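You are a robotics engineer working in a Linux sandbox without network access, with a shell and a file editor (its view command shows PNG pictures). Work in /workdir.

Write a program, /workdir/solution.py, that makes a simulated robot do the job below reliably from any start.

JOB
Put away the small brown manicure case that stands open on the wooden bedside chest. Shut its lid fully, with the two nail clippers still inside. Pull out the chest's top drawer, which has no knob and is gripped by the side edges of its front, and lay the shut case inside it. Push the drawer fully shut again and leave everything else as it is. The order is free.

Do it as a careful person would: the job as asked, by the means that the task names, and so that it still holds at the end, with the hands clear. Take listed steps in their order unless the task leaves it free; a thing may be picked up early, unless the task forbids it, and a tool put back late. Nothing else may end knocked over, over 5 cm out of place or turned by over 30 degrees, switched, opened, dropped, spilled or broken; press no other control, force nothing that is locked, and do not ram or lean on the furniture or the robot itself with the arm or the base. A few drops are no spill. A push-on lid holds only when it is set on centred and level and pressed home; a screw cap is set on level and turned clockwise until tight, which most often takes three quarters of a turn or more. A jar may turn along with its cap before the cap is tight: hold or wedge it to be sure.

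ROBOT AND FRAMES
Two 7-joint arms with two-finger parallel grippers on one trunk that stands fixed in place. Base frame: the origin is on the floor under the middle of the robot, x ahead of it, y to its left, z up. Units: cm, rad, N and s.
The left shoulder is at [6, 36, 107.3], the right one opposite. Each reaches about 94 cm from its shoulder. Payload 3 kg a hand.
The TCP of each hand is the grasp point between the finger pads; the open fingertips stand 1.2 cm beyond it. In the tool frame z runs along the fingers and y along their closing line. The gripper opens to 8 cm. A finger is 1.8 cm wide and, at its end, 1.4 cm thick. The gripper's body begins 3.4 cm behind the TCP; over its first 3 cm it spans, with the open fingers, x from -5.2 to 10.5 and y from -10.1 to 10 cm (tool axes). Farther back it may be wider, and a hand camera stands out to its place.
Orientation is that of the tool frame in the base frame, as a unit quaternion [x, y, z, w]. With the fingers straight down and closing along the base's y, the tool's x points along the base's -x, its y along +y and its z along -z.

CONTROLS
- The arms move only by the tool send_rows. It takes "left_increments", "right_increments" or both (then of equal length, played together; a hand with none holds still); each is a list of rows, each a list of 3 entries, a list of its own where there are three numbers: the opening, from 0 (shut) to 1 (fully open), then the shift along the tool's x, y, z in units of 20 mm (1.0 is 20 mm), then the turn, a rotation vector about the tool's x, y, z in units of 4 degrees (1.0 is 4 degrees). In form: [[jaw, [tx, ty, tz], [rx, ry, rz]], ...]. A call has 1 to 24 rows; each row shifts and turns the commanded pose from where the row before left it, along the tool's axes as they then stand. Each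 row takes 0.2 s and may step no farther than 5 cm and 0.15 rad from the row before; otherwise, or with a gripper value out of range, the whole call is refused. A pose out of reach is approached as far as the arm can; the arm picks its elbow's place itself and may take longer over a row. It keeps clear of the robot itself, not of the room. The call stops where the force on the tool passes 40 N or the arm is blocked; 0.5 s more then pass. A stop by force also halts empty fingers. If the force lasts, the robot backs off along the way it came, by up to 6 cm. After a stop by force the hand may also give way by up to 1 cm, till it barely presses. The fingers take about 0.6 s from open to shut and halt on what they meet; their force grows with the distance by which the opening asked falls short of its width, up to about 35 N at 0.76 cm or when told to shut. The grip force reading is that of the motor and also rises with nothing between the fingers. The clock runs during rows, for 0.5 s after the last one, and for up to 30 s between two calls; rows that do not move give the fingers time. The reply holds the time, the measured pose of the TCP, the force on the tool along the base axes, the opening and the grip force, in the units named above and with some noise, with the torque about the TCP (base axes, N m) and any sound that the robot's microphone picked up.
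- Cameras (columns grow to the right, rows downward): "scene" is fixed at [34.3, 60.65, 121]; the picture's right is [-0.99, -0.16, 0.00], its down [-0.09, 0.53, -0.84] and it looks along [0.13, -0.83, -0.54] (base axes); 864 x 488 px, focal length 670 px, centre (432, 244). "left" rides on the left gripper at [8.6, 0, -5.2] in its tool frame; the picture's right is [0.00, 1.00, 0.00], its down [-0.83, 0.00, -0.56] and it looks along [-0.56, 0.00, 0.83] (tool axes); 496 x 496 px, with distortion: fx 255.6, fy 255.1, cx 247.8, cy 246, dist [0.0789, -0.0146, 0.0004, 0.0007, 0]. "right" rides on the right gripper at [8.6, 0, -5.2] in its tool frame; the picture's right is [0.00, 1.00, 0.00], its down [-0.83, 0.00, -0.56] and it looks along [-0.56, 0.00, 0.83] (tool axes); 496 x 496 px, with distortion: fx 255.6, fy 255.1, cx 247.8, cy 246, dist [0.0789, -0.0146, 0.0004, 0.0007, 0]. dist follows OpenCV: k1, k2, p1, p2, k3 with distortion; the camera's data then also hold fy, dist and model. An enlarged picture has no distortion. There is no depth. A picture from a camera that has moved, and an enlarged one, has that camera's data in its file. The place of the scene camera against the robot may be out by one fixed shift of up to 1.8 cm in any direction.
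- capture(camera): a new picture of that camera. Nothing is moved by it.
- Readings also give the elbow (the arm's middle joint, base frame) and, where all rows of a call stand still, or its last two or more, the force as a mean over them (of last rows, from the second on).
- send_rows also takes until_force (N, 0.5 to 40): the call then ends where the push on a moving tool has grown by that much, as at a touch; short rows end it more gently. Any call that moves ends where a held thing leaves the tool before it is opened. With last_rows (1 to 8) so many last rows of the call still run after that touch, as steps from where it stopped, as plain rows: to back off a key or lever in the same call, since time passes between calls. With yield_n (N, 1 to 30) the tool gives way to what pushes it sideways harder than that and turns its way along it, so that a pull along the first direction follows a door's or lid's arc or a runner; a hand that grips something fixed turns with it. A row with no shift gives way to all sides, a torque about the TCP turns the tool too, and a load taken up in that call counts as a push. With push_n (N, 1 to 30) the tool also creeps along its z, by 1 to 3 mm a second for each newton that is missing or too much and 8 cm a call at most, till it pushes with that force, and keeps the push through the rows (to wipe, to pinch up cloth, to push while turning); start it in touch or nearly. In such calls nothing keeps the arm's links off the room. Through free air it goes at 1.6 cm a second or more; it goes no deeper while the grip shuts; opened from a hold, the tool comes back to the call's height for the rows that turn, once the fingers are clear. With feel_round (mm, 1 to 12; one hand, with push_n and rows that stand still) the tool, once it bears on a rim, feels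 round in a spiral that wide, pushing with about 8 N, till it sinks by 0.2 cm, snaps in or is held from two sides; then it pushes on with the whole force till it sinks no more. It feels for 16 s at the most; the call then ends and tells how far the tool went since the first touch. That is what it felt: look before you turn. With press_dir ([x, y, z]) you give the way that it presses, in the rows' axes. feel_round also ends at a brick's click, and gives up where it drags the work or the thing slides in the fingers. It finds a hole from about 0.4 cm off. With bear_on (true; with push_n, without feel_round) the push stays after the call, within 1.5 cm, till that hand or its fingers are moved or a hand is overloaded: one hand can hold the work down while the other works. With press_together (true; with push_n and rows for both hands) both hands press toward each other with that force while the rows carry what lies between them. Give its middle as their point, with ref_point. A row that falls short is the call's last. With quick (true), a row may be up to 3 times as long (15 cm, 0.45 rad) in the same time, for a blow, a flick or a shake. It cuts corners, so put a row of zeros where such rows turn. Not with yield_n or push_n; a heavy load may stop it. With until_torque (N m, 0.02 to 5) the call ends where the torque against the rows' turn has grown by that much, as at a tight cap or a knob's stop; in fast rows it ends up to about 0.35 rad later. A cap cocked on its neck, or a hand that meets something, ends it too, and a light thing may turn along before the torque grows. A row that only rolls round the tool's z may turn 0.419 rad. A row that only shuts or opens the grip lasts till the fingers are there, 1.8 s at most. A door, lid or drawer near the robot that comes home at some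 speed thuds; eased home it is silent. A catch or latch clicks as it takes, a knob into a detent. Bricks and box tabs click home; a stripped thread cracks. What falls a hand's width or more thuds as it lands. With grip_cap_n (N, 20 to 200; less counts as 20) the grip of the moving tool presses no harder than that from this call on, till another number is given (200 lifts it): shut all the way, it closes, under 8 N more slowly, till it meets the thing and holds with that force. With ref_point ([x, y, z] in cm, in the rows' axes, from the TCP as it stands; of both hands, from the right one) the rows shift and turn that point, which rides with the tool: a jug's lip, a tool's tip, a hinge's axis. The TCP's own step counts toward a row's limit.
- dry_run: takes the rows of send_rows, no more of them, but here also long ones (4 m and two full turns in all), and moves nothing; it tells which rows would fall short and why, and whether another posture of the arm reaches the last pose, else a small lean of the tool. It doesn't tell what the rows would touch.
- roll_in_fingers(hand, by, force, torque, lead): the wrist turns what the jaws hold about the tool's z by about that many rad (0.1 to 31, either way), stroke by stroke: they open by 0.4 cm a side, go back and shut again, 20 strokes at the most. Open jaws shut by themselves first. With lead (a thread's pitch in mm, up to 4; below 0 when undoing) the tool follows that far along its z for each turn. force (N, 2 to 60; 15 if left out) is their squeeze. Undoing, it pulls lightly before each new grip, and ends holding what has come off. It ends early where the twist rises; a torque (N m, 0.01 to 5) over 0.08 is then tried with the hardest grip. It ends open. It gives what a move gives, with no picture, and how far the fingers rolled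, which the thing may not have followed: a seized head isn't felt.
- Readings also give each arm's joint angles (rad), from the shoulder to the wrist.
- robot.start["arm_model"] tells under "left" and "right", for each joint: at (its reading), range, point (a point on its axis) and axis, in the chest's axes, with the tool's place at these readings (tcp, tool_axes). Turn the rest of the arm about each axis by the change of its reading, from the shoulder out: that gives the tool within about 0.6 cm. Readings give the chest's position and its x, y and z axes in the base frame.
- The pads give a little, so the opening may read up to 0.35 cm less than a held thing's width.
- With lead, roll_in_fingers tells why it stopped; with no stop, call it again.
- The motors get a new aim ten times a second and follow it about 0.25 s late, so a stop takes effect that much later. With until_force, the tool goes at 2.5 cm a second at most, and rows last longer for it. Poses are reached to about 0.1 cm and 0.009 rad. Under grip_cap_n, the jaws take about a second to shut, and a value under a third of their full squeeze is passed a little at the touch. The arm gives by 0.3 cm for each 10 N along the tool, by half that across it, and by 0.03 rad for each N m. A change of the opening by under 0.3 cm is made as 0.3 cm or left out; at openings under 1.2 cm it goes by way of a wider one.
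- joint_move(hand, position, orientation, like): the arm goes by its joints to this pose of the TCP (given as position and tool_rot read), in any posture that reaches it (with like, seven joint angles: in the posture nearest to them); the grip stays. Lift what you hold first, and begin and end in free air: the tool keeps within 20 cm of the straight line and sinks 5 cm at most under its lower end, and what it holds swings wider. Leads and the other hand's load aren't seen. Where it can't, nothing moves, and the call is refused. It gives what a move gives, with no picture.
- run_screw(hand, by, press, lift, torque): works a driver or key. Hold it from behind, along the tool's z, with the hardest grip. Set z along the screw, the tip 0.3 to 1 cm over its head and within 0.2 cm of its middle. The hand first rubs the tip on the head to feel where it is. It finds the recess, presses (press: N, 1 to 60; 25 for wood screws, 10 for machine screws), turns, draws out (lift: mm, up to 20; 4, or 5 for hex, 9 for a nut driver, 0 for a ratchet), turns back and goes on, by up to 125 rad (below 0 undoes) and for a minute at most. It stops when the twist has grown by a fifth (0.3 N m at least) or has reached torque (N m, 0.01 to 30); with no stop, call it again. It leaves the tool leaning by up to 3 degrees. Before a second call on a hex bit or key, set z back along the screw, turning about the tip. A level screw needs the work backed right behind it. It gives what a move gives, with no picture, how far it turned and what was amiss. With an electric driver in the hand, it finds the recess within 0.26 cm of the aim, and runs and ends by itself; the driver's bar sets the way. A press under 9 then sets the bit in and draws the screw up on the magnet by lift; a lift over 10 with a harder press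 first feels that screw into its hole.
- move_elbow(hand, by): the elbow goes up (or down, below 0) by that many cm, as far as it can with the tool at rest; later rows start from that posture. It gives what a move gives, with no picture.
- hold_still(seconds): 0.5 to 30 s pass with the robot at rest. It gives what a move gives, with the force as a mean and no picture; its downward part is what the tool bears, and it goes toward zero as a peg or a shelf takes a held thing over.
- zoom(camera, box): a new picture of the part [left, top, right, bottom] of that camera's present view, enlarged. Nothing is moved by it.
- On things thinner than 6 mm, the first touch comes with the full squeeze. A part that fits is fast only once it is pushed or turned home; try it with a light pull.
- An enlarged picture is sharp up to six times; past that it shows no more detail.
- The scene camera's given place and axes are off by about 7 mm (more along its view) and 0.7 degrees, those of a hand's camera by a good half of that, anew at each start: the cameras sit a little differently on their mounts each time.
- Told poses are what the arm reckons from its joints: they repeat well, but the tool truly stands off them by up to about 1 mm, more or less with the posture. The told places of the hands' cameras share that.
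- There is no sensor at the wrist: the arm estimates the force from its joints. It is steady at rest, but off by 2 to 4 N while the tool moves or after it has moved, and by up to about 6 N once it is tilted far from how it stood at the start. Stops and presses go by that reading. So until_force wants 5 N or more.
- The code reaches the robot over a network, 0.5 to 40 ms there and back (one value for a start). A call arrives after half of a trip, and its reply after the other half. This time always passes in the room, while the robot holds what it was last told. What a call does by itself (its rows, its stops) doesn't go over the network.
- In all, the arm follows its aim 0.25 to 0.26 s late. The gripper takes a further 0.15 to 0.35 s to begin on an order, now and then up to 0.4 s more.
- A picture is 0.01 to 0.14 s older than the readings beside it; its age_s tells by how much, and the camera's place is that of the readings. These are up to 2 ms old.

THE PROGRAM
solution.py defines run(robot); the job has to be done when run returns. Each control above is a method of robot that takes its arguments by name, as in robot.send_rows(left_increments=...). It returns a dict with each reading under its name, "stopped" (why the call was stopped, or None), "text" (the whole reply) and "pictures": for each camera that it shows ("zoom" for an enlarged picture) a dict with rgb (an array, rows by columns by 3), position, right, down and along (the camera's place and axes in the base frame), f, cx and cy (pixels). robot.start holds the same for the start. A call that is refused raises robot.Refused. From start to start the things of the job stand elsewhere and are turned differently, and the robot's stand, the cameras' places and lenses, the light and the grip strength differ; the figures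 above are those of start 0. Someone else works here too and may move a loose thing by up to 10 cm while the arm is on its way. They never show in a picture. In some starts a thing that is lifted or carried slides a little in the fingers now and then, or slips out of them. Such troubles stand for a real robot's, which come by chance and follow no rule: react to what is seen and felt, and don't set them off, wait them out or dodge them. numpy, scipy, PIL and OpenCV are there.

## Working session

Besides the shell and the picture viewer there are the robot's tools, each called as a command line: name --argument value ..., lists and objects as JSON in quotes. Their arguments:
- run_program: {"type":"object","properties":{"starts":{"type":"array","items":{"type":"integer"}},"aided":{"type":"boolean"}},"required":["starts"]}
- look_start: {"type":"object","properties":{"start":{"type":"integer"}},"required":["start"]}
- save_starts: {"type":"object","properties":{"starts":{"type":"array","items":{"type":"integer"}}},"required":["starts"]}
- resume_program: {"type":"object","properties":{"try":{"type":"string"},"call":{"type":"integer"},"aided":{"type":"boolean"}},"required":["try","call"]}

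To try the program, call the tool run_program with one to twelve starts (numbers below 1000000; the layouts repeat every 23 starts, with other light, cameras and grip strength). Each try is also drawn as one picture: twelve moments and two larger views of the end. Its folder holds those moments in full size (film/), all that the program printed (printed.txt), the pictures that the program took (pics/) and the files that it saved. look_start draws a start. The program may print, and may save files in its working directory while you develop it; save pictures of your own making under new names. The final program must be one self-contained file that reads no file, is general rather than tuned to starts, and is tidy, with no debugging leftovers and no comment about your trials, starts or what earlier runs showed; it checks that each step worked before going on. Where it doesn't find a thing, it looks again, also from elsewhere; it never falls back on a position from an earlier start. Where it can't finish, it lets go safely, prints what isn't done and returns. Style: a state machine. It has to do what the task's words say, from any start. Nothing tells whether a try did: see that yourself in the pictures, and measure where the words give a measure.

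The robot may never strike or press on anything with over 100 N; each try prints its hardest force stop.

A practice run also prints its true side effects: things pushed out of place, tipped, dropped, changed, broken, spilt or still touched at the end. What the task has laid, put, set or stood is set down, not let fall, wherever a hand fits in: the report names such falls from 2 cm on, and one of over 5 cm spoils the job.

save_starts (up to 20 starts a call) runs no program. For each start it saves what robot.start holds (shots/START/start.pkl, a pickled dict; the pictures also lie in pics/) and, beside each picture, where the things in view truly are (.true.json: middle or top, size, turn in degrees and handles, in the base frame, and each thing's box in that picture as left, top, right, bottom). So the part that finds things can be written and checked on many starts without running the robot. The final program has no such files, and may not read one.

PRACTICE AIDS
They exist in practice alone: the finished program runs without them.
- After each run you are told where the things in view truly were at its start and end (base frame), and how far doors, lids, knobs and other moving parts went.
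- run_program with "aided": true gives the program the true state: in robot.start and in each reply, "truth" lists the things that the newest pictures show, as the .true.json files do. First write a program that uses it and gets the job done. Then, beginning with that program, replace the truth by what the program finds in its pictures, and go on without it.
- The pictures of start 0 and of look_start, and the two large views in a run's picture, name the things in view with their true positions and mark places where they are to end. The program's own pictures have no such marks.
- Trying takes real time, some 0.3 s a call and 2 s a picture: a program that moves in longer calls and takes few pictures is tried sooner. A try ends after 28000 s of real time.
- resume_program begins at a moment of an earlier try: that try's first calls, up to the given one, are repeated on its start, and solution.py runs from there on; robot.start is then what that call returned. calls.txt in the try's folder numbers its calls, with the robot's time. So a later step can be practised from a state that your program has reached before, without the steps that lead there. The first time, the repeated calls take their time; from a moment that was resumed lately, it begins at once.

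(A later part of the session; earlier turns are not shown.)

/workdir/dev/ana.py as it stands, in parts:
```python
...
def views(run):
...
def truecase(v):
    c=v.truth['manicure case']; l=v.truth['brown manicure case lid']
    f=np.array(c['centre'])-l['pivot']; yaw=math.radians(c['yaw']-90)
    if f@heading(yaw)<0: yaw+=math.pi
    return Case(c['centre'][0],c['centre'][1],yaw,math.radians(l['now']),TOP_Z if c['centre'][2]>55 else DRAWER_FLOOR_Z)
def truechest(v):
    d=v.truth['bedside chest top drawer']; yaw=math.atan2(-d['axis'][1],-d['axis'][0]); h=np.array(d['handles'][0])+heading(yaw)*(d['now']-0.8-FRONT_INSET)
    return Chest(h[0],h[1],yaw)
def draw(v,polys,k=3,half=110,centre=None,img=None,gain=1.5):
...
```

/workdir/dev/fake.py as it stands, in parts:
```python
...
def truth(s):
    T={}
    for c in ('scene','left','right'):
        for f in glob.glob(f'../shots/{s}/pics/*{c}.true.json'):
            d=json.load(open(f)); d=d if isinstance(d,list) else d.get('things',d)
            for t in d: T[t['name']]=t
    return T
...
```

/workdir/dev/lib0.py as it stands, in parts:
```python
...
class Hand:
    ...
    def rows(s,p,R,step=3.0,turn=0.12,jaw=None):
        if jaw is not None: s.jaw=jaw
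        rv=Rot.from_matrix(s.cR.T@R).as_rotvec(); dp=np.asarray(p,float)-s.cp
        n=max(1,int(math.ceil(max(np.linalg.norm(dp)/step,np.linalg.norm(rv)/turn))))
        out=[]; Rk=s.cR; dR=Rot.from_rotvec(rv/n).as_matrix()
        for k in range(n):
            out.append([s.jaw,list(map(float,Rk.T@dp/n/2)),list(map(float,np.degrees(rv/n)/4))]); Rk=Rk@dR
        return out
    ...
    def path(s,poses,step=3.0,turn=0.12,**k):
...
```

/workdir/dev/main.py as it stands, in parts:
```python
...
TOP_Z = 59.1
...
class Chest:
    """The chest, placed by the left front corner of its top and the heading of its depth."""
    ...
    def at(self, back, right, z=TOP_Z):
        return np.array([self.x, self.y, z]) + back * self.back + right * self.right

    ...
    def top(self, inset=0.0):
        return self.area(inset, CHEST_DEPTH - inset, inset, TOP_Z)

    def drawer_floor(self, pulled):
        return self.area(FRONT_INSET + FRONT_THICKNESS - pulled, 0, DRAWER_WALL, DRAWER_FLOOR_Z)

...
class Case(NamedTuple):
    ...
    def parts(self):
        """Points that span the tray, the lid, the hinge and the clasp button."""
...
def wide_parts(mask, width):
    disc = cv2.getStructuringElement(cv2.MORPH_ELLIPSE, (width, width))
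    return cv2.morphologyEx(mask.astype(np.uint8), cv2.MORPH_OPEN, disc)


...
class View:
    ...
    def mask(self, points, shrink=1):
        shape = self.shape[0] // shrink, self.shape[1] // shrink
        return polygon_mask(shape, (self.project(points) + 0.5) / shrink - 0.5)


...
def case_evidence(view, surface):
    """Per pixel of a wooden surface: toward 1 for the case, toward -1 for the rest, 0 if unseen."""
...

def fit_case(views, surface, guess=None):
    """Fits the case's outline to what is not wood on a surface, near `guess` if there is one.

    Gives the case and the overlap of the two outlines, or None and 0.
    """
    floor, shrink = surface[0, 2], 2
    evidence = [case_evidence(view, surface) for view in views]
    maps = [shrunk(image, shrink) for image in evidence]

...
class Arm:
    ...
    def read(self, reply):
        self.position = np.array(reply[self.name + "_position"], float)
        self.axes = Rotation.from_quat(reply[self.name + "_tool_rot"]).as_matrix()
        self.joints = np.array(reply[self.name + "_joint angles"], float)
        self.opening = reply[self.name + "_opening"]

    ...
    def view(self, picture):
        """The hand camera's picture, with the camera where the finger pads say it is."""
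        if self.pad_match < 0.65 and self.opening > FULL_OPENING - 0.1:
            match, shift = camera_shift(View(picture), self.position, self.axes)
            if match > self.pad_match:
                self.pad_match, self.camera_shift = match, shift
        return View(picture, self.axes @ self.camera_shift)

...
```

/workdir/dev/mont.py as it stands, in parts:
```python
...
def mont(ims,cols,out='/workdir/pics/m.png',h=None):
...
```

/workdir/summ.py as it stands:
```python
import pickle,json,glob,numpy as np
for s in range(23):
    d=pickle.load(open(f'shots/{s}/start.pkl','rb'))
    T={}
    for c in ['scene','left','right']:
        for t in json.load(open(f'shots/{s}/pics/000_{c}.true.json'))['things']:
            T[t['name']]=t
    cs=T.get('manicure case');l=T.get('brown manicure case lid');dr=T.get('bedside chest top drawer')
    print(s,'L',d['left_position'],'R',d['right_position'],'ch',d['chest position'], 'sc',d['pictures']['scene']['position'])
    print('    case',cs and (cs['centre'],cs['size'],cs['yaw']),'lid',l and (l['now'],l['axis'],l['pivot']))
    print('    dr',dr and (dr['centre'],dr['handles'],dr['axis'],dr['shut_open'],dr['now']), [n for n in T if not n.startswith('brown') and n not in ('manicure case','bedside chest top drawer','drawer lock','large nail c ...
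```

```bash
cd /workdir/dev; cp main.py ../solution.py; python summ.py 018; grep -E "STATE|CASE|EXC|heard" ../runs/018_start212/log.txt | sed -E 's/ q \[[^]]*\] el \[[^]]*\]//' | cut -c1-170; echo; awk '{printf "%s:%s:%s ", $1,$2,substr($4,1,1)}' ../runs/017_start217/calls.txt; echo; echo;  awk '{printf "%s:%s:%s ", $1,$2,substr($4,1,1)}' ../runs/018_start217/calls.txt; grep -n STATE ../runs/018_start217/log.txt | tr '\n' ' '
```

```text
018_start212 L5 SiLiOOiPYisisiDF t 203.1 iou 0.00 lid 84.8,84.8,0.6,0.0,0.0,0.0,0.0 err [0.22, 0.45, 1.9, 1.3]  back -0.03 right -0.63 yaw 0.41 ['click'] z 45.91 cal 0.60 3
018_start217 L10 SiLiOOiPYiDF t 155.4 iou 0.93 lid 84.8,84.8,1.7,2.3,2.9 err [0.16, 0.09, 0.7, 1.9]  back 0.03 right -0.60 yaw 0.04 ['click', 'thud'] z 45.9 cal 0.78 2
018_start219 L12 SiLiOOiPYiDF t 161.9 iou 0.93 lid 83.7,83.7,2.3,2.3,0.0 err [0.31, 0.26, 1.8, 2.0]  back -0.27 right -0.67 yaw -0.25 ['click', 'thud'] z 46.02 cal 0.68 2
STATE survey
  CASE n=2 77.24 15.15 yaw 289.2 lid 84.8 z 59.1 iou 0.946 ERR 0.04 -0.45 yaw 0.2 lid -0.3 (0.4s)
STATE inspect
  CASE n=2 77.12 15.30 yaw 290.3 lid 84.8 z 59.1 iou 0.897 ERR -0.08 -0.30 yaw 1.3 lid -0.3 (0.4s)
STATE shut_lid
  CASE n=1 77.12 15.30 yaw 290.8 lid 85.4 z 59.1 iou 0.915 ERR -0.08 -0.30 yaw 1.8 lid 0.3 (0.0s)
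15 t 32.3 left 13 {'until_force': 10} [77.52, 14.36, 62.43] F [0.9, -1.2, 1.3] o 0.0 ['heard: click', 'stopped in row 12 (left hand): the force on the tool changed by as 
STATE inspect
  CASE n=2 77.05 15.47 yaw 290.9 lid 0.6 z 59.1 iou 0.938 ERR -0.15 -0.13 yaw 1.9 lid -0.4 (0.3s)
STATE open_drawer
STATE open_drawer
STATE inspect
  CASE n=2 77.12 15.51 yaw 290.8 lid 0.0 z 59.1 iou 0.949 ERR -0.08 -0.09 yaw 1.8 lid -1.0 (0.3s)
STATE pick_case
  CASE n=1 77.42 15.36 yaw 288.8 lid 2.3 z 59.1 iou 0.978 ERR 0.22 -0.24 yaw -0.2 lid 1.3 (0.0s)
STATE lay_case
STATE inspect
  CASE n=2 None iou 0.000  (0.5s)
STATE search
  CASE n=2 None iou 0.000  (0.3s)
  CASE n=2 59.53 12.26 yaw 316.0 lid 0.0 z 44.3 iou 0.958 ERR -0.07 -0.04 yaw -0.0 lid -1.0 (0.3s)
STATE inspect
  CASE n=2 None iou 0.000  (0.4s)
STATE search
  CASE n=2 None iou 0.000  (0.0s)
  CASE n=2 59.50 12.45 yaw 316.3 lid 0.0 z 44.3 iou 0.777 ERR -0.10 0.15 yaw 0.3 lid -1.0 (0.4s)
STATE inspect
  CASE n=2 59.39 12.31 yaw 316.6 lid 0.0 z 44.3 iou 0.846 ERR -0.21 0.01 yaw 0.6 lid -1.0 (0.4s)
STATE shut_drawer
STATE finish

1:3.5:s 2:6.4:s 3:6.4:c 4:11.6:s 5:11.6:c 6:14.8:s 7:14.9:c 8:17.8:s 9:17.9:c 10:20.3:s 11:20.3:c 12:21.9:s 13:27.3:s 14:28.6:s 15:31.4:s 16:32.1:s 17:34.5:s 18:34.5:c 19:37.5:s 20:37.5:c 21:40.9:s 22:45.8:s 23:45.9:c 24:47.9:s 25:52.2:s 26:53.1:s 27:54.7:s 28:56.4:s 29:57.6:s 30:58.9:s 31:62.9:s 32:64.8:s 33:68.6:s 34:69.7:s 35:72.3:s 36:74.6:s 37:75.8:s 38:77.1:s 39:81.7:s 40:84.6:s 41:84.6:c 42:87.6:s 43:87.6:c 44:90.1:s 45:90.1:c 46:91.5:s 47:93.9:s 48:95.5:s 49:96.8:s 50:99.2:s 51:101.1:s 52:106.2:s 53:107.4:s 54:108.5:s 55:112.3:s 56:112.3:c 57:115.3:s 58:115.3:c 59:118.8:s 60:119.6:s 61:123.3:j 62:125.0:s 63:126.8:s 64:129.5:s 65:132.5:s 66:137.8:s 67:143.0:s 68:146.8:s 69:149.3:s 70:150.5:s 71:152.6:s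 

1:3.6:s 2:6.4:s 3:6.4:c 4:11.6:s 5:11.6:c 6:15.0:s 7:15.0:c 8:18.2:s 9:18.2:c 10:20.6:s 11:20.6:c 12:22.2:s 13:27.5:s 14:28.9:s 15:31.7:s 16:32.4:s 17:34.8:s 18:34.8:c 19:37.8:s 20:37.8:c 21:41.1:s 22:41.9:s 23:46.6:s 24:46.6:c 25:48.7:s 26:52.9:s 27:53.7:s 28:54.8:s 29:56.6:s 30:58.3:s 31:59.5:s 32:60.6:s 33:64.6:s 34:66.5:s 35:70.3:s 36:71.4:s 37:74.0:s 38:76.3:s 39:77.8:s 40:79.2:s 41:83.8:s 42:86.7:s 43:86.7:c 44:89.9:s 45:89.9:c 46:92.4:s 47:92.4:c 48:93.8:s 49:96.2:s 50:97.8:s 51:99.2:s 52:101.5:s 53:103.5:s 54:108.4:s 55:109.6:s 56:110.7:s 57:114.5:s 58:114.5:c 59:117.5:s 60:117.5:c 61:121.2:s 62:122.0:s 63:125.6:j 64:127.4:s 65:129.1:s 66:131.9:s 67:134.8:s 68:140.2:s 69:145.3:s 70:149.6:s 71:151.9:s 72:153.1:s 73:155.4:s 3:STATE survey 11:STATE inspect 17:STATE shut_lid 26:STATE inspect 32:STATE open_drawer 46:STATE open_drawer 55:STATE inspect 62:STATE pick_case 69:STATE lay_case 76:STATE inspect 82:STATE shut_drawer 96:STATE finish 
```

View /workdir/runs/017_start212/film.png

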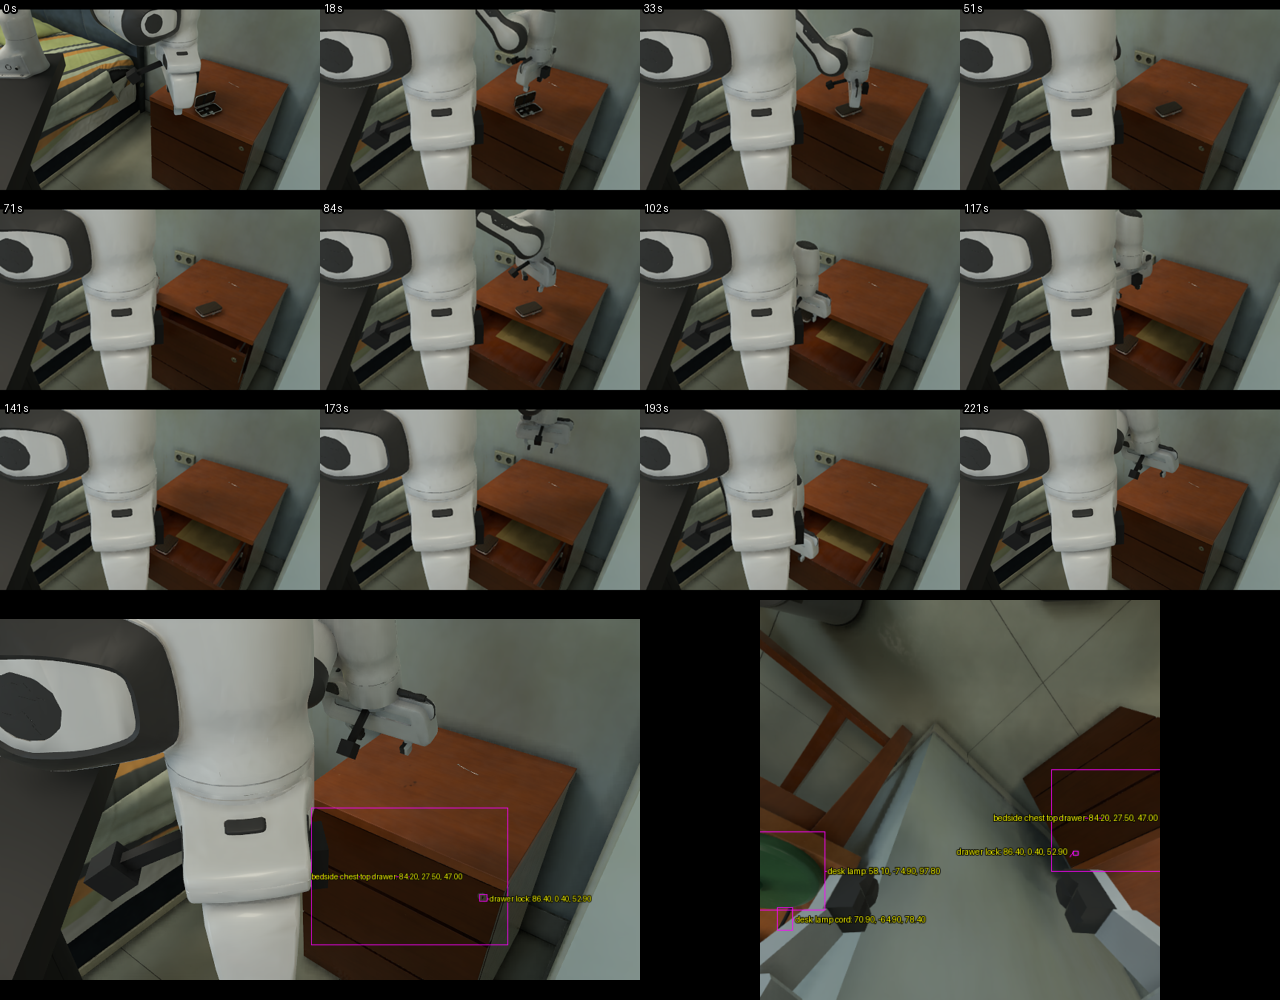

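```bash
cd /workdir/dev; cat ana.py; cat t2.py; cat mont.py; grep -E "capture" ../runs/018_start212/log.txt | tr '\n' ' '
```

```text
from main import *
import main, pickle, glob
from mont import mont
np.set_printoptions(precision=2,suppress=True,linewidth=200)
class Fake:
    def __init__(s,st): s.start=st
def views(run):
    D=pickle.load(open(run+'/log.pkl','rb')); st=D['start']; arms={n:Arm(Fake(st),n) for n in ('left','right')}
    for n,a in arms.items(): a.view(st['pictures'][n])
    out={}
    for e in D['log']:
        if e['cam']=='scene': continue
        a=arms[e['cam']]; a.position=np.array(e['pos']); a.axes=Rotation.from_quat(e['rot']).as_matrix()
        v=a.view(e['pic']); v.truth=e['truth']; v.cam=e['cam']; v.tool=(a.position,a.axes); out[e['n']]=v
    return out
def truecase(v):
    c=v.truth['manicure case']; l=v.truth['brown manicure case lid']
    f=np.array(c['centre'])-l['pivot']; yaw=math.radians(c['yaw']-90)
    if f@heading(yaw)<0: yaw+=math.pi
    return Case(c['centre'][0],c['centre'][1],yaw,math.radians(l['now']),TOP_Z if c['centre'][2]>55 else DRAWER_FLOOR_Z)
def truechest(v):
    d=v.truth['bedside chest top drawer']; yaw=math.atan2(-d['axis'][1],-d['axis'][0]); h=np.array(d['handles'][0])+heading(yaw)*(d['now']-0.8-FRONT_INSET)
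    return Chest(h[0],h[1],yaw)
def draw(v,polys,k=3,half=110,centre=None,img=None,gain=1.5):
    im=np.clip((v.rgb-6)*gain,0,255).astype(np.uint8) if img is None else img
    im=cv2.resize(im,None,fx=k,fy=k,interpolation=cv2.INTER_CUBIC)
    for P in polys:
        uv=(v.project(P)+.5)*k-.5; cv2.polylines(im,[cv2.convexHull(np.round(uv).astype(np.int32))],True,(0,255,255))
    if centre is not None:
        u,w=((v.project(centre))*k).astype(int); h=half*k; im=np.pad(im,((h,h),(h,h),(0,0)))[max(w,0):max(w,0)+2*h,max(u,0):max(u,0)+2*h]
    return im
from ana import *
import sys
ims=[]
for run,ns in (('010_start8',(61,63)),('010_start7',(58,60))):
    V=views('../runs/'+run)
    for n in ns:
        v=V[n]; ch=truechest(v); c=truecase(v)
        e=case_evidence(v,ch.drawer_floor(25))
        ims.append(draw(v,c.parts(),k=3,half=70,centre=c.middle,gain=2.5))
        ims.append(draw(v,c.parts(),k=3,half=70,centre=c.middle,img=np.repeat(((e+1)*127).astype(np.uint8)[...,None],3,2)))
mont(ims,4)
import sys,pickle,numpy as np
from PIL import Image
def mont(ims,cols,out='/workdir/pics/m.png',h=None):
    ims=[Image.fromarray(i) if isinstance(i,np.ndarray) else i for i in ims]
    if h: ims=[i.resize((int(i.width*h/i.height),h),Image.LANCZOS) for i in ims]
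    rows=[ims[i:i+cols] for i in range(0,len(ims),cols)]
    W=Image.new('RGB',(max(sum(i.width for i in r) for r in rows),sum(max(i.height for i in r) for r in rows)))
    y=0
    for r in rows:
        x=0
        for i in r: W.paste(i,(x,y)); x+=i.width
        y+=max(i.height for i in r)
    W.save(out)
if __name__=='__main__':
    S=pickle.load(open(sys.argv[1]+'/shots.pkl','rb')); mont([S[k]['rgb'] for k in sys.argv[3:]],int(sys.argv[2]))
3 capture left 5 capture left 7 capture left 9 capture left 11 capture left 18 capture left 20 capture left 24 capture left 45 capture left 47 capture left 51 capture left 62 capture left 64 capture left 66 capture left 68 capture left 71 capture right 73 capture right 76 capture left 78 capture left 80 capture left 82 capture left 84 capture left 86 capture left 88 capture left 90 capture left 
```

```bash
cd /workdir/dev; cat > t3.py <<'E'
from ana import *
ims=[]
V=views('../runs/018_start212')
for n in (62,64,71,73):
    v=V[n]; ch=truechest(v); c=truecase(v)
    e=case_evidence(v,ch.drawer_floor(25))
    ims.append(draw(v,[ch.drawer_floor(25)],k=1,gain=2.5))
for n in (62,64,71,73):
    v=V[n]; ch=truechest(v); c=truecase(v)
    e=case_evidence(v,ch.drawer_floor(25))
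    ims.append(draw(v,c.parts()[:2],k=1,img=np.repeat(((e+1)*127).astype(np.uint8)[...,None],3,2)))
mont(ims,4,h=400)
E
python t3.py
```

```text
(no output)
```

View /workdir/pics/m.png

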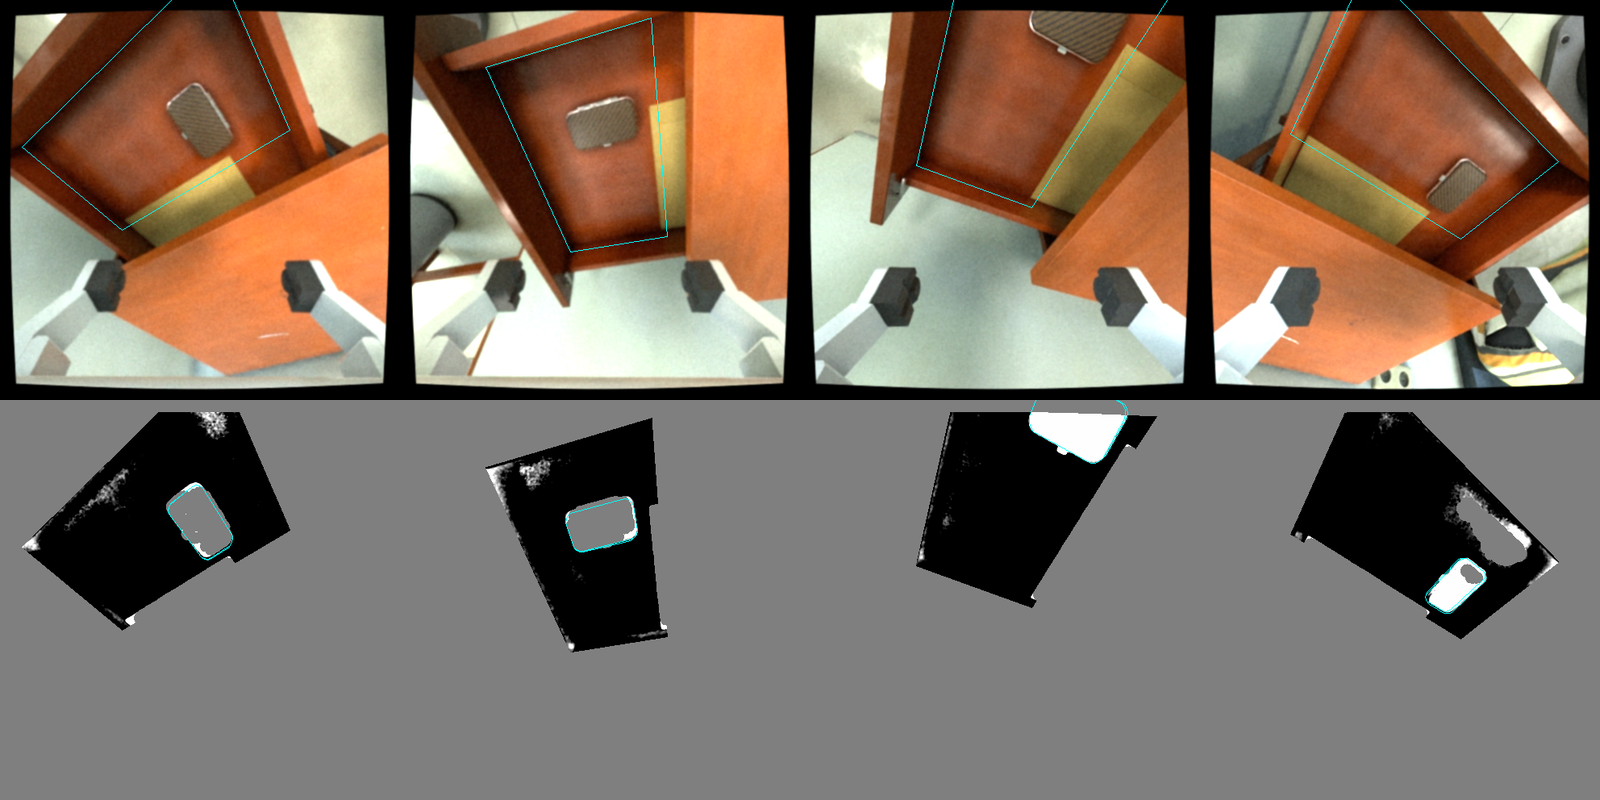

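```bash
cd /workdir/dev; ls ../runs/*/log.pkl | sed 's/.*runs.//;s/.log.pkl//' | tr '\n' ' '; cat > ds.py <<'E'
# dataset of (views, surface, true case) groups as the program used them
from ana import *
import re,os
def groups(run):
    V=views(run); out=[]; caps=[]; state=None
    for l in open(run+'/log.txt'):
        m=re.match(r'(\d+) capture',l)
        if m and int(m[1]) in V: caps.append(int(m[1]))
        if l.startswith('STATE'): state=l.split()[1]
        m=re.match(r'\s+CASE n=(\d)',l)
        if m:
            ns=caps[-int(m[1]):]; vs=[V[n] for n in ns]
            try: c=truecase(vs[-1]); ch=truechest(vs[-1])
            except KeyError: continue
            o=ch.at(0,-0.7); ch=Chest(o[0],o[1],ch.yaw)
            if state=='search': continue
            pulled=vs[-1].truth['bedside chest top drawer']['now']
            if c.floor!=TOP_Z: pulled=25
            surf=ch.top(0.4) if c.floor==TOP_Z else ch.drawer_floor(pulled)
            if not out or out[-1]['ns']!=ns: out.append(dict(run=os.path.basename(run),ns=ns,views=vs,surf=surf,case=c,state=state))
    return out
def safe(r):
    try: return groups(r)
    except Exception as e: print(r,repr(e)); return []
if __name__=='__main__':
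    from multiprocessing import Pool
    runs=[os.path.dirname(f) for f in sorted(glob.glob('../runs/*/log.pkl')) if int(f.split('/')[2][:3]) in (9,10,11,12,13,14,18)]
    with Pool(4) as P: G=sum(P.map(safe,runs),[])
    for g in G:
        for v in g['views']: v.truth=None; v.rgb=v.rgb.astype(np.float16); v.redness=None
    pickle.dump(G,open('/tmp/G.pkl','wb')); print(len(G),sum(g['case'].floor!=TOP_Z for g in G))
E
time python ds.py; ls -la /tmp/G.pkl
```

```text
006_start0 007_start0 008_start0 009_start0 009_start1 009_start21 009_start5 009_start7 009_start8 010_start15 010_start2 010_start7 010_start8 011_start23 011_start24 011_start26 011_start29 011_start33 011_start35 011_start36 011_start39 011_start41 011_start42 011_start44 011_start45 013_start46 013_start47 013_start51 013_start52 013_start53 013_start54 013_start55 013_start56 013_start60 013_start63 014_start0 014_start10 014_start14 014_start17 014_start4 014_start5 014_start7 014_start8 015_start200 015_start201 015_start202 015_start203 015_start204 015_start205 015_start206 015_start207 015_start208 015_start209 015_start210 015_start211 018_start212 018_start217 018_start219 335 63
-rw-r--r-- 1 agent agent 1138024332 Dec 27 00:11 /tmp/G.pkl
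real	0m14.014s
user	0m18.344s
sys	0m7.141s
```

```bash
cd /workdir/dev; cat > st.py <<'E'
from ana import *
import matplotlib
E
python st.py 2>&1 | tail -1; cat > st.py <<'E'
from ana import *
def load():
    G=pickle.load(open('/tmp/G.pkl','rb'))
    for g in G:
        for v in g['views']:
            v.rgb=v.rgb.astype(np.float32); v.redness=np.log(v.rgb[...,0]/v.rgb[...,1])
    return G
if __name__=='__main__':
    G=load(); rows=[]; other=[]
    for g in G:
        for n,v in zip(g['ns'],g['views']):
            region=v.mask(g['surf'])&v.clear
            if region.sum()<2000: continue
            med=np.median(v.rgb[region],axis=0); b=v.rgb[...,0]/med[0]; gr=(0.68-v.redness/max(np.median(v.redness[region]),0.4))/0.12
            yel=np.log(v.rgb[...,1]/v.rgb[...,2]); y0=np.median(yel[region]); gb=v.rgb[...,1]/med[1]
            m=np.logical_or.reduce([v.mask(p) for p in g['case'].parts()])
            mi=(cv2.erode(m.astype(np.uint8),np.ones((9,9),np.uint8))>0)&region
            if mi.sum()>200: rows.append((g['case'].floor!=TOP_Z,g['case'].lid>0.5,*np.percentile(b[mi],[50,80]),np.median(gr[mi]),np.median(yel[mi]),y0,np.median(gb[mi]),g['run'],n))
            mo=region&~(cv2.dilate(m.astype(np.uint8),np.ones((15,15),np.uint8))>0)&(gr>0)
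            k,lab,stats,_=cv2.connectedComponentsWithStats(wide_parts(mo,7))
            for i in range(1,k):
                if stats[i,4]>300:
                    s=lab==i; other.append((g['case'].floor!=TOP_Z,stats[i,4],*np.percentile(b[s],[20,50]),np.median(gr[s]),np.median(yel[s]),y0,np.median(gb[s]),g['run'],n))
    for dr in (False,True):
        for op in (False,True):
            A=np.array([r[2:8] for r in rows if r[0]==dr and r[1]==op],float)
            if len(A): print('drawer' if dr else 'top','open' if op else 'shut',len(A),'cols b50 b80 grey yel y0 gb'); print(np.percentile(A,[0,10,50,90,100],axis=0))
    print(sorted([(round(float(r[2]),2),r[8],r[9]) for r in rows])[-12:])
    print(len(other))
    for r in sorted(other,key=lambda r:(r[0],r[3])): print(int(r[0]),r[1],np.array(r[2:8],float),r[8],r[9])
E
python st.py > st.txt; wc -l st.txt; head -22 st.txt
```

```text
ModuleNotFoundError: No module named 'matplotlib'
326 st.txt
top shut 241 cols b50 b80 grey yel y0 gb
[[0.45 0.49 3.45 0.08 0.41 0.7 ]
 [0.49 0.55 3.85 0.15 0.44 0.76]
 [0.54 0.61 4.34 0.21 0.51 0.84]
 [0.59 0.66 4.82 0.25 0.56 0.91]
 [0.71 0.86 5.49 0.27 0.6  1.02]]
top open 215 cols b50 b80 grey yel y0 gb
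[[0.2  0.47 2.38 0.06 0.41 0.3 ]
 [0.24 0.64 3.47 0.11 0.46 0.37]
 [0.34 0.74 4.27 0.19 0.51 0.51]
 [0.53 0.91 5.64 0.27 0.57 0.75]
 [0.62 1.13 6.61 0.34 0.6  0.87]]
drawer shut 122 cols b50 b80 grey yel y0 gb
[[0.71 0.77 2.58 0.1  0.31 1.  ]
 [0.77 0.83 3.39 0.14 0.32 1.11]
 [0.82 0.88 3.91 0.22 0.39 1.18]
 [0.89 0.94 4.42 0.26 0.44 1.26]
 [0.93 0.99 5.19 0.31 0.47 1.35]]
[(0.89, '018_start212', 76), (0.89, '018_start212', 88), (0.9, '011_start45', 60), (0.9, '014_start5', 69), (0.9, '014_start5', 84), (0.9, '018_start212', 62), (0.91, '014_start0', 64), (0.92, '013_start51', 60), (0.92, '013_start51', 62), (0.92, '018_start212', 78), (0.92, '018_start212', 90), (0.93, '018_start212', 64)]
306
0 3104 [0.61 0.63 0.36 0.36 0.57 0.78] 010_start2 50
0 1054 [0.65 0.66 0.36 0.28 0.49 0.8 ] 009_start21 41
```

```bash
cd /workdir/dev; tail -n +21 st.txt | awk '{gsub(/\[/," "); gsub(/\]/," "); print}' > o.txt; python - <<'E'
import numpy as np
R=[l.split() for l in open('o.txt')]
A=np.array([r[:8] for r in R],float)
np.set_printoptions(precision=2,suppress=True,linewidth=200)
for dr in (0,1):
    B=A[A[:,0]==dr]
    for name,sel in (('yellow',B[:,5]-B[:,6]>0.1),('glare',B[:,5]-B[:,6]<=0.1)):
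        C=B[sel]; print(dr,name,len(C),'area b20 b50 grey yel y0 gb')
        if len(C): print(np.percentile(C[:,1:],[0,10,25,50,75,90,100],axis=0))
print('strong grey, not yellow:')
for r,a in zip(R,A):
    if a[4]>1.3 and a[5]-a[6]<=0.1 and a[3]<1.15: print(' '.join(r))
E
```

```text
0 yellow 0 area b20 b50 grey yel y0 gb
0 glare 123 area b20 b50 grey yel y0 gb
[[ 372.      0.61    0.63    0.26    0.02    0.41    0.78]
 [ 761.      1.19    1.23    0.52    0.09    0.43    1.62]
 [2043.      1.3     1.37    0.61    0.12    0.46    1.7 ]
 [3401.      1.34    1.41    1.14    0.18    0.51    1.77]
 [4813.      1.39    1.46    1.54    0.2     0.53    1.89]
 [6514.4     1.41    1.5     1.78    0.21    0.55    1.98]
 [9008.      1.48    1.53    5.99    0.36    0.58    2.04]]
1 yellow 114 area b20 b50 grey yel y0 gb
[[ 301.      0.98    1.27    3.      0.42    0.31    1.7 ]
 [1315.3     1.18    1.38    3.18    0.44    0.32    1.97]
 [1518.75    1.27    1.41    3.31    0.5     0.35    1.99]
 [1829.      1.35    1.48    3.5     0.54    0.38    2.09]
 [2552.5     1.41    1.59    3.93    0.55    0.42    2.21]
 [2956.8     1.45    1.64    4.06    0.56    0.44    2.3 ]
 [4520.      1.85    1.91    4.65    0.61    0.46    2.7 ]]
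1 glare 69 area b20 b50 grey yel y0 gb
[[ 321.      0.61    0.63    0.23    0.05    0.31    0.73]
 [ 506.8     0.79    0.85    0.43    0.09    0.32    0.99]
 [1576.      0.84    0.98    1.37    0.15    0.34    1.17]
 [2890.      0.88    1.03    1.6     0.17    0.4     1.25]
 [4123.      0.95    1.1     1.77    0.21    0.42    1.35]
 [4816.8     1.31    1.42    3.69    0.49    0.44    2.11]
 [9672.      1.48    1.62    4.52    0.56    0.47    2.35]]
strong grey, not yellow:
0 453 0.69 0.74 5.64 0.08 0.51 1.14 010_start15 45
0 2767 0.84 0.92 5.87 0.05 0.48 1.52 013_start53 48
1 4123 0.74 0.95 1.71 0.1 0.36 1.15 011_start44 61
1 2816 0.84 0.96 1.44 0.17 0.41 1.16 014_start0 70
1 2881 0.83 0.98 1.73 0.17 0.41 1.19 014_start0 60
1 4182 0.83 0.98 1.79 0.09 0.34 1.17 013_start63 56
1 3269 0.85 0.98 1.42 0.2 0.45 1.22 014_start14 57
1 4646 0.79 0.99 2.02 0.16 0.41 1.22 010_start2 61
1 3961 0.86 1. 1.48 0.15 0.4 1.18 013_start52 60
1 3627 0.87 1.01 1.61 0.18 0.42 1.21 014_start10 67
1 3496 0.86 1.01 1.65 0.15 0.4 1.24 011_start23 60
1 3987 0.83 1.01 1.69 0.15 0.4 1.25 011_start23 73
1 3999 0.91 1.01 1.64 0.14 0.39 1.18 013_start47 59
1 3425 0.89 1.02 1.38 0.2 0.44 1.27 014_start14 67
1 4519 0.84 1.02 1.98 0.1 0.35 1.27 013_start46 61
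1 3569 0.88 1.02 1.72 0.16 0.41 1.27 011_start33 57
1 2846 0.92 1.02 1.56 0.17 0.42 1.26 011_start33 78
1 3744 0.95 1.03 1.57 0.15 0.4 1.21 009_start1 52
1 2808 0.91 1.03 1.62 0.17 0.42 1.26 011_start33 88
1 2770 0.91 1.03 1.61 0.17 0.42 1.27 011_start33 83
1 4783 0.88 1.03 1.72 0.06 0.31 1.23 011_start29 104
1 4912 0.9 1.03 1.63 0.07 0.31 1.22 011_start29 83
1 4888 0.9 1.03 1.6 0.07 0.31 1.23 011_start29 72
1 3966 0.85 1.03 1.7 0.18 0.44 1.27 014_start17 64
1 2812 0.93 1.03 1.53 0.16 0.41 1.25 011_start33 69
1 5075 0.89 1.03 1.65 0.07 0.31 1.24 011_start29 94
1 5096 0.89 1.04 1.58 0.07 0.31 1.24 011_start29 99
1 5234 0.91 1.04 1.6 0.07 0.31 1.26 018_start217 58
1 3645 0.92 1.04 2.01 0.09 0.34 1.26 009_start21 52
1 4230 0.87 1.05 1.77 0.18 0.44 1.3 014_start17 79
1 4799 0.88 1.05 1.69 0.15 0.39 1.28 013_start60 62
1 4150 0.86 1.05 1.74 0.05 0.32 1.35 014_start4 76
1 2930 0.99 1.06 1.39 0.18 0.39 1.28 011_start24 56
1 9672 0.94 1.07 1.61 0.17 0.37 1.36 014_start17 68
1 2872 1. 1.09 1.46 0.17 0.38 1.32 011_start24 76
1 2890 1. 1.1 1.45 0.18 0.38 1.32 011_start24 70
1 2765 1.01 1.1 1.51 0.18 0.38 1.34 011_start24 65
1 2736 1.01 1.1 1.49 0.17 0.38 1.33 011_start24 81
```

```bash
cd /workdir/dev; cp main.py main_v3.py; cat > ev.py <<'E'
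import sys
from st import *
import main
def make(lo,hi,g0,g1):
    def case_evidence(view, surface):
        region = view.mask(surface) & view.clear
        if region.sum() < 2000:
            return np.zeros(view.shape, np.float32)
        brightness = view.rgb[..., 0] / np.median(view.rgb[..., 0][region])
        grey = (0.68 - view.redness / max(np.median(view.redness[region]), 0.4)) / 0.12
        dark = (0.3 - brightness) / 0.08
        pale = wide_parts((brightness > np.interp(grey,(g0,g1),(lo,hi))) & (grey > -0.8), 15) > 0
        return np.clip(np.maximum(grey, dark), -1, 1) * (region & ~pale)
    return case_evidence
G=load()
def one(a):
    i,par=a; g=G[i]; main.case_evidence=make(*par); t=g['case']
    c,o=main.fit_case(g['views'],g['surf'],t if len(g['views'])==1 else None)
    if c is None: return (9,9,99,0)
    dy=(math.degrees(c.yaw-t.yaw)+180)%360-180
    return (math.hypot(c.x-t.x,c.y-t.y),abs((dy+90)%180-90),math.degrees(c.lid-t.lid),o,abs(dy)>90)[:4]
if __name__=='__main__':
    from multiprocessing import Pool
    dr=np.array([g['case'].floor!=TOP_Z for g in G]); op=np.array([g['case'].lid>0.5 for g in G])
    for par in eval(sys.argv[1]):
        with Pool(4) as P: A=np.array(P.map(one,[(i,par) for i in range(len(G))]))
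        print(par)
        for name,s in (('open',op),('shut',~op&~dr),('drawer',dr)):
            B=A[s]; print('  ',name,len(B),'pos',np.percentile(B[:,0],[50,95,100]),'yaw',np.percentile(B[:,1],[50,95,100]),'lid',np.percentile(B[:,2],[0,50,90,97,100]),'iou',np.percentile(B[:,3],[0,5,50]))
        print('   bad',[(G[i]['run'],G[i]['ns'],G[i]['state'],A[i].round(2).tolist()) for i in range(len(G)) if A[i,0]>0.7 or abs(A[i,2])>8 or A[i,3]<0.85])
E
time python ev.py "[(0.8,0.8,2,3),(0.8,1.15,2,3),(0.8,1.1,1.8,2.8)]"
```

```text
(0.8, 0.8, 2, 3)
   open 129 pos [0.12 0.37 1.04] yaw [0.41 1.59 2.29] lid [-79.37  -1.15   0.9    2.38   5.43] iou [0.87 0.91 0.95]
   shut 143 pos [0.11 0.25 0.33] yaw [0.32 1.13 1.48] lid [-1.    0.    1.86  3.01  3.58] iou [0.94 0.96 0.97]
   drawer 63 pos [0.13 0.44 9.  ] yaw [0.6  1.81 9.  ] lid [-1.   -1.    0.72 17.93 99.  ] iou [0.   0.85 0.96]
   bad [('010_start2', [3, 5], 'survey', [1.04, 0.14, -12.33, 0.89]), ('013_start51', [60, 62], 'inspect', [0.07, 0.09, -1.0, 0.84]), ('014_start17', [5, 7], 'survey', [0.27, 0.28, -79.37, 0.87]), ('018_start212', [62, 64], 'inspect', [9.0, 9.0, 99.0, 0.0]), ('018_start212', [76, 78], 'inspect', [9.0, 9.0, 99.0, 0.0]), ('018_start212', [88, 90], 'inspect', [0.24, 0.85, -1.0, 0.82])]
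(0.8, 1.15, 2, 3)
   open 129 pos [0.12 0.36 1.06] yaw [0.41 1.48 2.29] lid [-79.37  -1.15   1.15   2.29   5.16] iou [0.87 0.91 0.95]
   shut 143 pos [0.11 0.25 0.35] yaw [0.29 1.03 1.48] lid [-1.    0.    1.86  3.01  3.58] iou [0.94 0.96 0.97]
   drawer 63 pos [0.13 0.4  0.44] yaw [0.55 1.8  2.75] lid [-1.   -1.    3.47  7.37 13.9 ] iou [0.93 0.94 0.97]
   bad [('010_start2', [3, 5], 'survey', [1.06, 0.14, -11.76, 0.89]), ('014_start14', [57, 59], 'inspect', [0.05, 0.31, 13.9, 0.96]), ('014_start14', [67, 69], 'inspect', [0.04, 0.31, 13.9, 0.95]), ('014_start17', [5, 7], 'survey', [0.27, 0.28, -79.37, 0.87])]
(0.8, 1.1, 1.8, 2.8)
   open 129 pos [0.12 0.36 1.06] yaw [0.41 1.48 2.29] lid [-79.37  -1.45   1.15   2.29   5.16] iou [0.87 0.91 0.95]
   shut 143 pos [0.11 0.25 0.33] yaw [0.29 1.03 1.48] lid [-1.    0.    1.86  3.01  3.58] iou [0.94 0.96 0.97]
   drawer 63 pos [0.13 0.4  0.44] yaw [0.6  1.8  2.75] lid [-1.   -1.    3.47  6.07 14.47] iou [0.93 0.94 0.97]
   bad [('010_start2', [3, 5], 'survey', [1.06, 0.14, -11.76, 0.89]), ('014_start14', [57, 59], 'inspect', [0.03, 0.89, 8.17, 0.96]), ('014_start14', [67, 69], 'inspect', [0.07, 0.26, 14.47, 0.95]), ('014_start17', [5, 7], 'survey', [0.27, 0.28, -79.37, 0.87])]
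real	2m6.312s
user	3m59.620s
sys	0m4.798s
```

```bash
cd /workdir/dev; cat > t4.py <<'E'
import sys
from ev import *
main.case_evidence=make(0.8,1.15,2,3)
ims=[]; k=0
for g in G:
    if g['case'].floor==TOP_Z or len(g['views'])<2: continue
    c,o=main.fit_case(g['views'],g['surf'])
    if math.degrees(c.lid)>5:
        print(g['run'],g['ns'],math.degrees(c.lid),math.degrees(c.yaw-g['case'].yaw)); k+=1
        if k in (1,2,4):
          for v in g['views']:
            e=main.case_evidence(v,g['surf'])
            ims.append(draw(v,c.parts(),k=3,half=62,centre=c.middle,gain=2.5))
            ims.append(draw(v,c.parts(),k=3,half=62,centre=c.middle,img=np.repeat(((e+1)*127).astype(np.uint8)[...,None],3,2)))
mont(ims,4)
E
python t4.py
```

```text
013_start52 [60, 62] 5.156620156177409 359.6867596876452
014_start14 [57, 59] 14.896902673401401 -0.3132403123548132
014_start14 [67, 69] 14.896902673401405 -0.3132403123548132
014_start8 [69, 71] 6.302535746439055 360.9892954340842
```

View /workdir/pics/m.png

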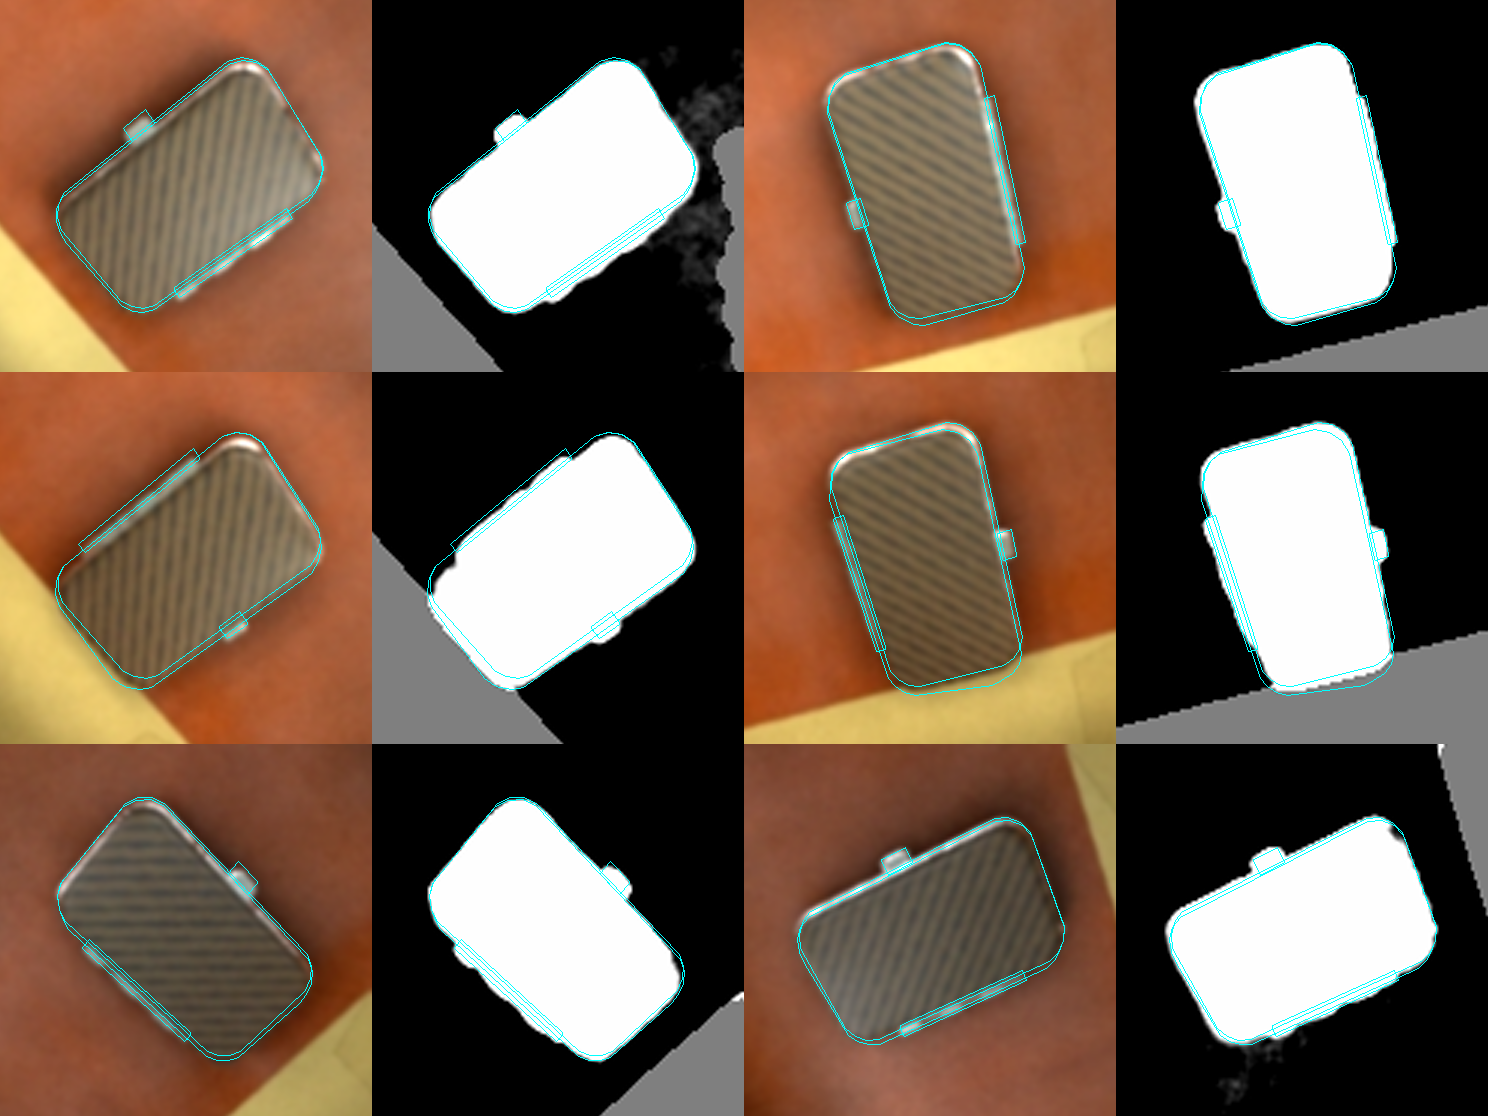

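```bash
cd /workdir/dev; python - <<'E'
s=open('main.py').read()
old=s[s.index("def case_evidence("):s.index("def fit_case(")]
new='''def case_evidence(view, surface):
    """Per pixel of a wooden surface: toward 1 for the case, toward -1 for the rest, 0 if unseen."""
    region = view.mask(surface) & view.clear
    if region.sum() < 2000:
        return np.zeros(view.shape, np.float32)
    brightness = view.rgb[..., 0] / np.median(view.rgb[..., 0][region])
    grey = (0.68 - view.redness / max(np.median(view.redness[region]), 0.4)) / 0.12
    dark = (0.3 - brightness) / 0.08
    # A wide patch too pale for the case is paper if it is yellow, else glare that may lie on anything.
    pale = wide_parts((brightness > np.interp(grey, (2, 3), (0.8, 1.15))) & (grey > -0.8), 15) > 0
    yellowness = view.rgb[..., 1] / view.rgb[..., 2]
    paper = wide_parts((grey > 0) & (yellowness > np.median(yellowness[region])), 7) > 0
    return np.where(paper, -1, np.clip(np.maximum(grey, dark), -1, 1) * ~pale).astype(np.float32) * region


'''
open('main.py','w').write(s.replace(old,new))
s=open('ev.py').read()
s=s.replace("main.case_evidence=make(*par);","main.case_evidence=make(*par) if par else CE0;").replace("G=load()","G=load(); CE0=main.case_evidence")
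open('ev.py','w').write(s)
E
time python ev.py "[None]"; sed -i 's/^main.case_evidence=make.*//; s/if k in (1,2,4)/if k in (1,2,3)/; s/if math.degrees(c.lid)>5:/if math.degrees(c.lid)>6 or (g["run"],g["ns"][0]) in (("014_start14",57),("018_start212",62)):/' t4.py; python t4.py
```

```text
None
   open 129 pos [0.12 0.36 1.06] yaw [0.41 1.48 2.29] lid [-79.37  -1.15   1.15   2.29   5.16] iou [0.87 0.91 0.95]
   shut 143 pos [0.11 0.25 0.35] yaw [0.29 1.03 1.48] lid [-1.    0.    1.86  3.01  3.58] iou [0.94 0.96 0.97]
   drawer 63 pos [0.14 0.4  0.44] yaw [0.6  1.8  2.75] lid [-1.   -1.    1.86  3.66  5.3 ] iou [0.89 0.94 0.97]
   bad [('010_start2', [3, 5], 'survey', [1.06, 0.14, -11.76, 0.89]), ('014_start17', [5, 7], 'survey', [0.27, 0.28, -79.37, 0.87])]
014_start14 [57, 59] 0.0 -0.25971748277601053
014_start8 [69, 71] 6.302535746439055 360.9892954340842
018_start212 [62, 64] 0.0 360.8487321267805
real	0m40.788s
user	1m15.888s
sys	0m2.543s
```

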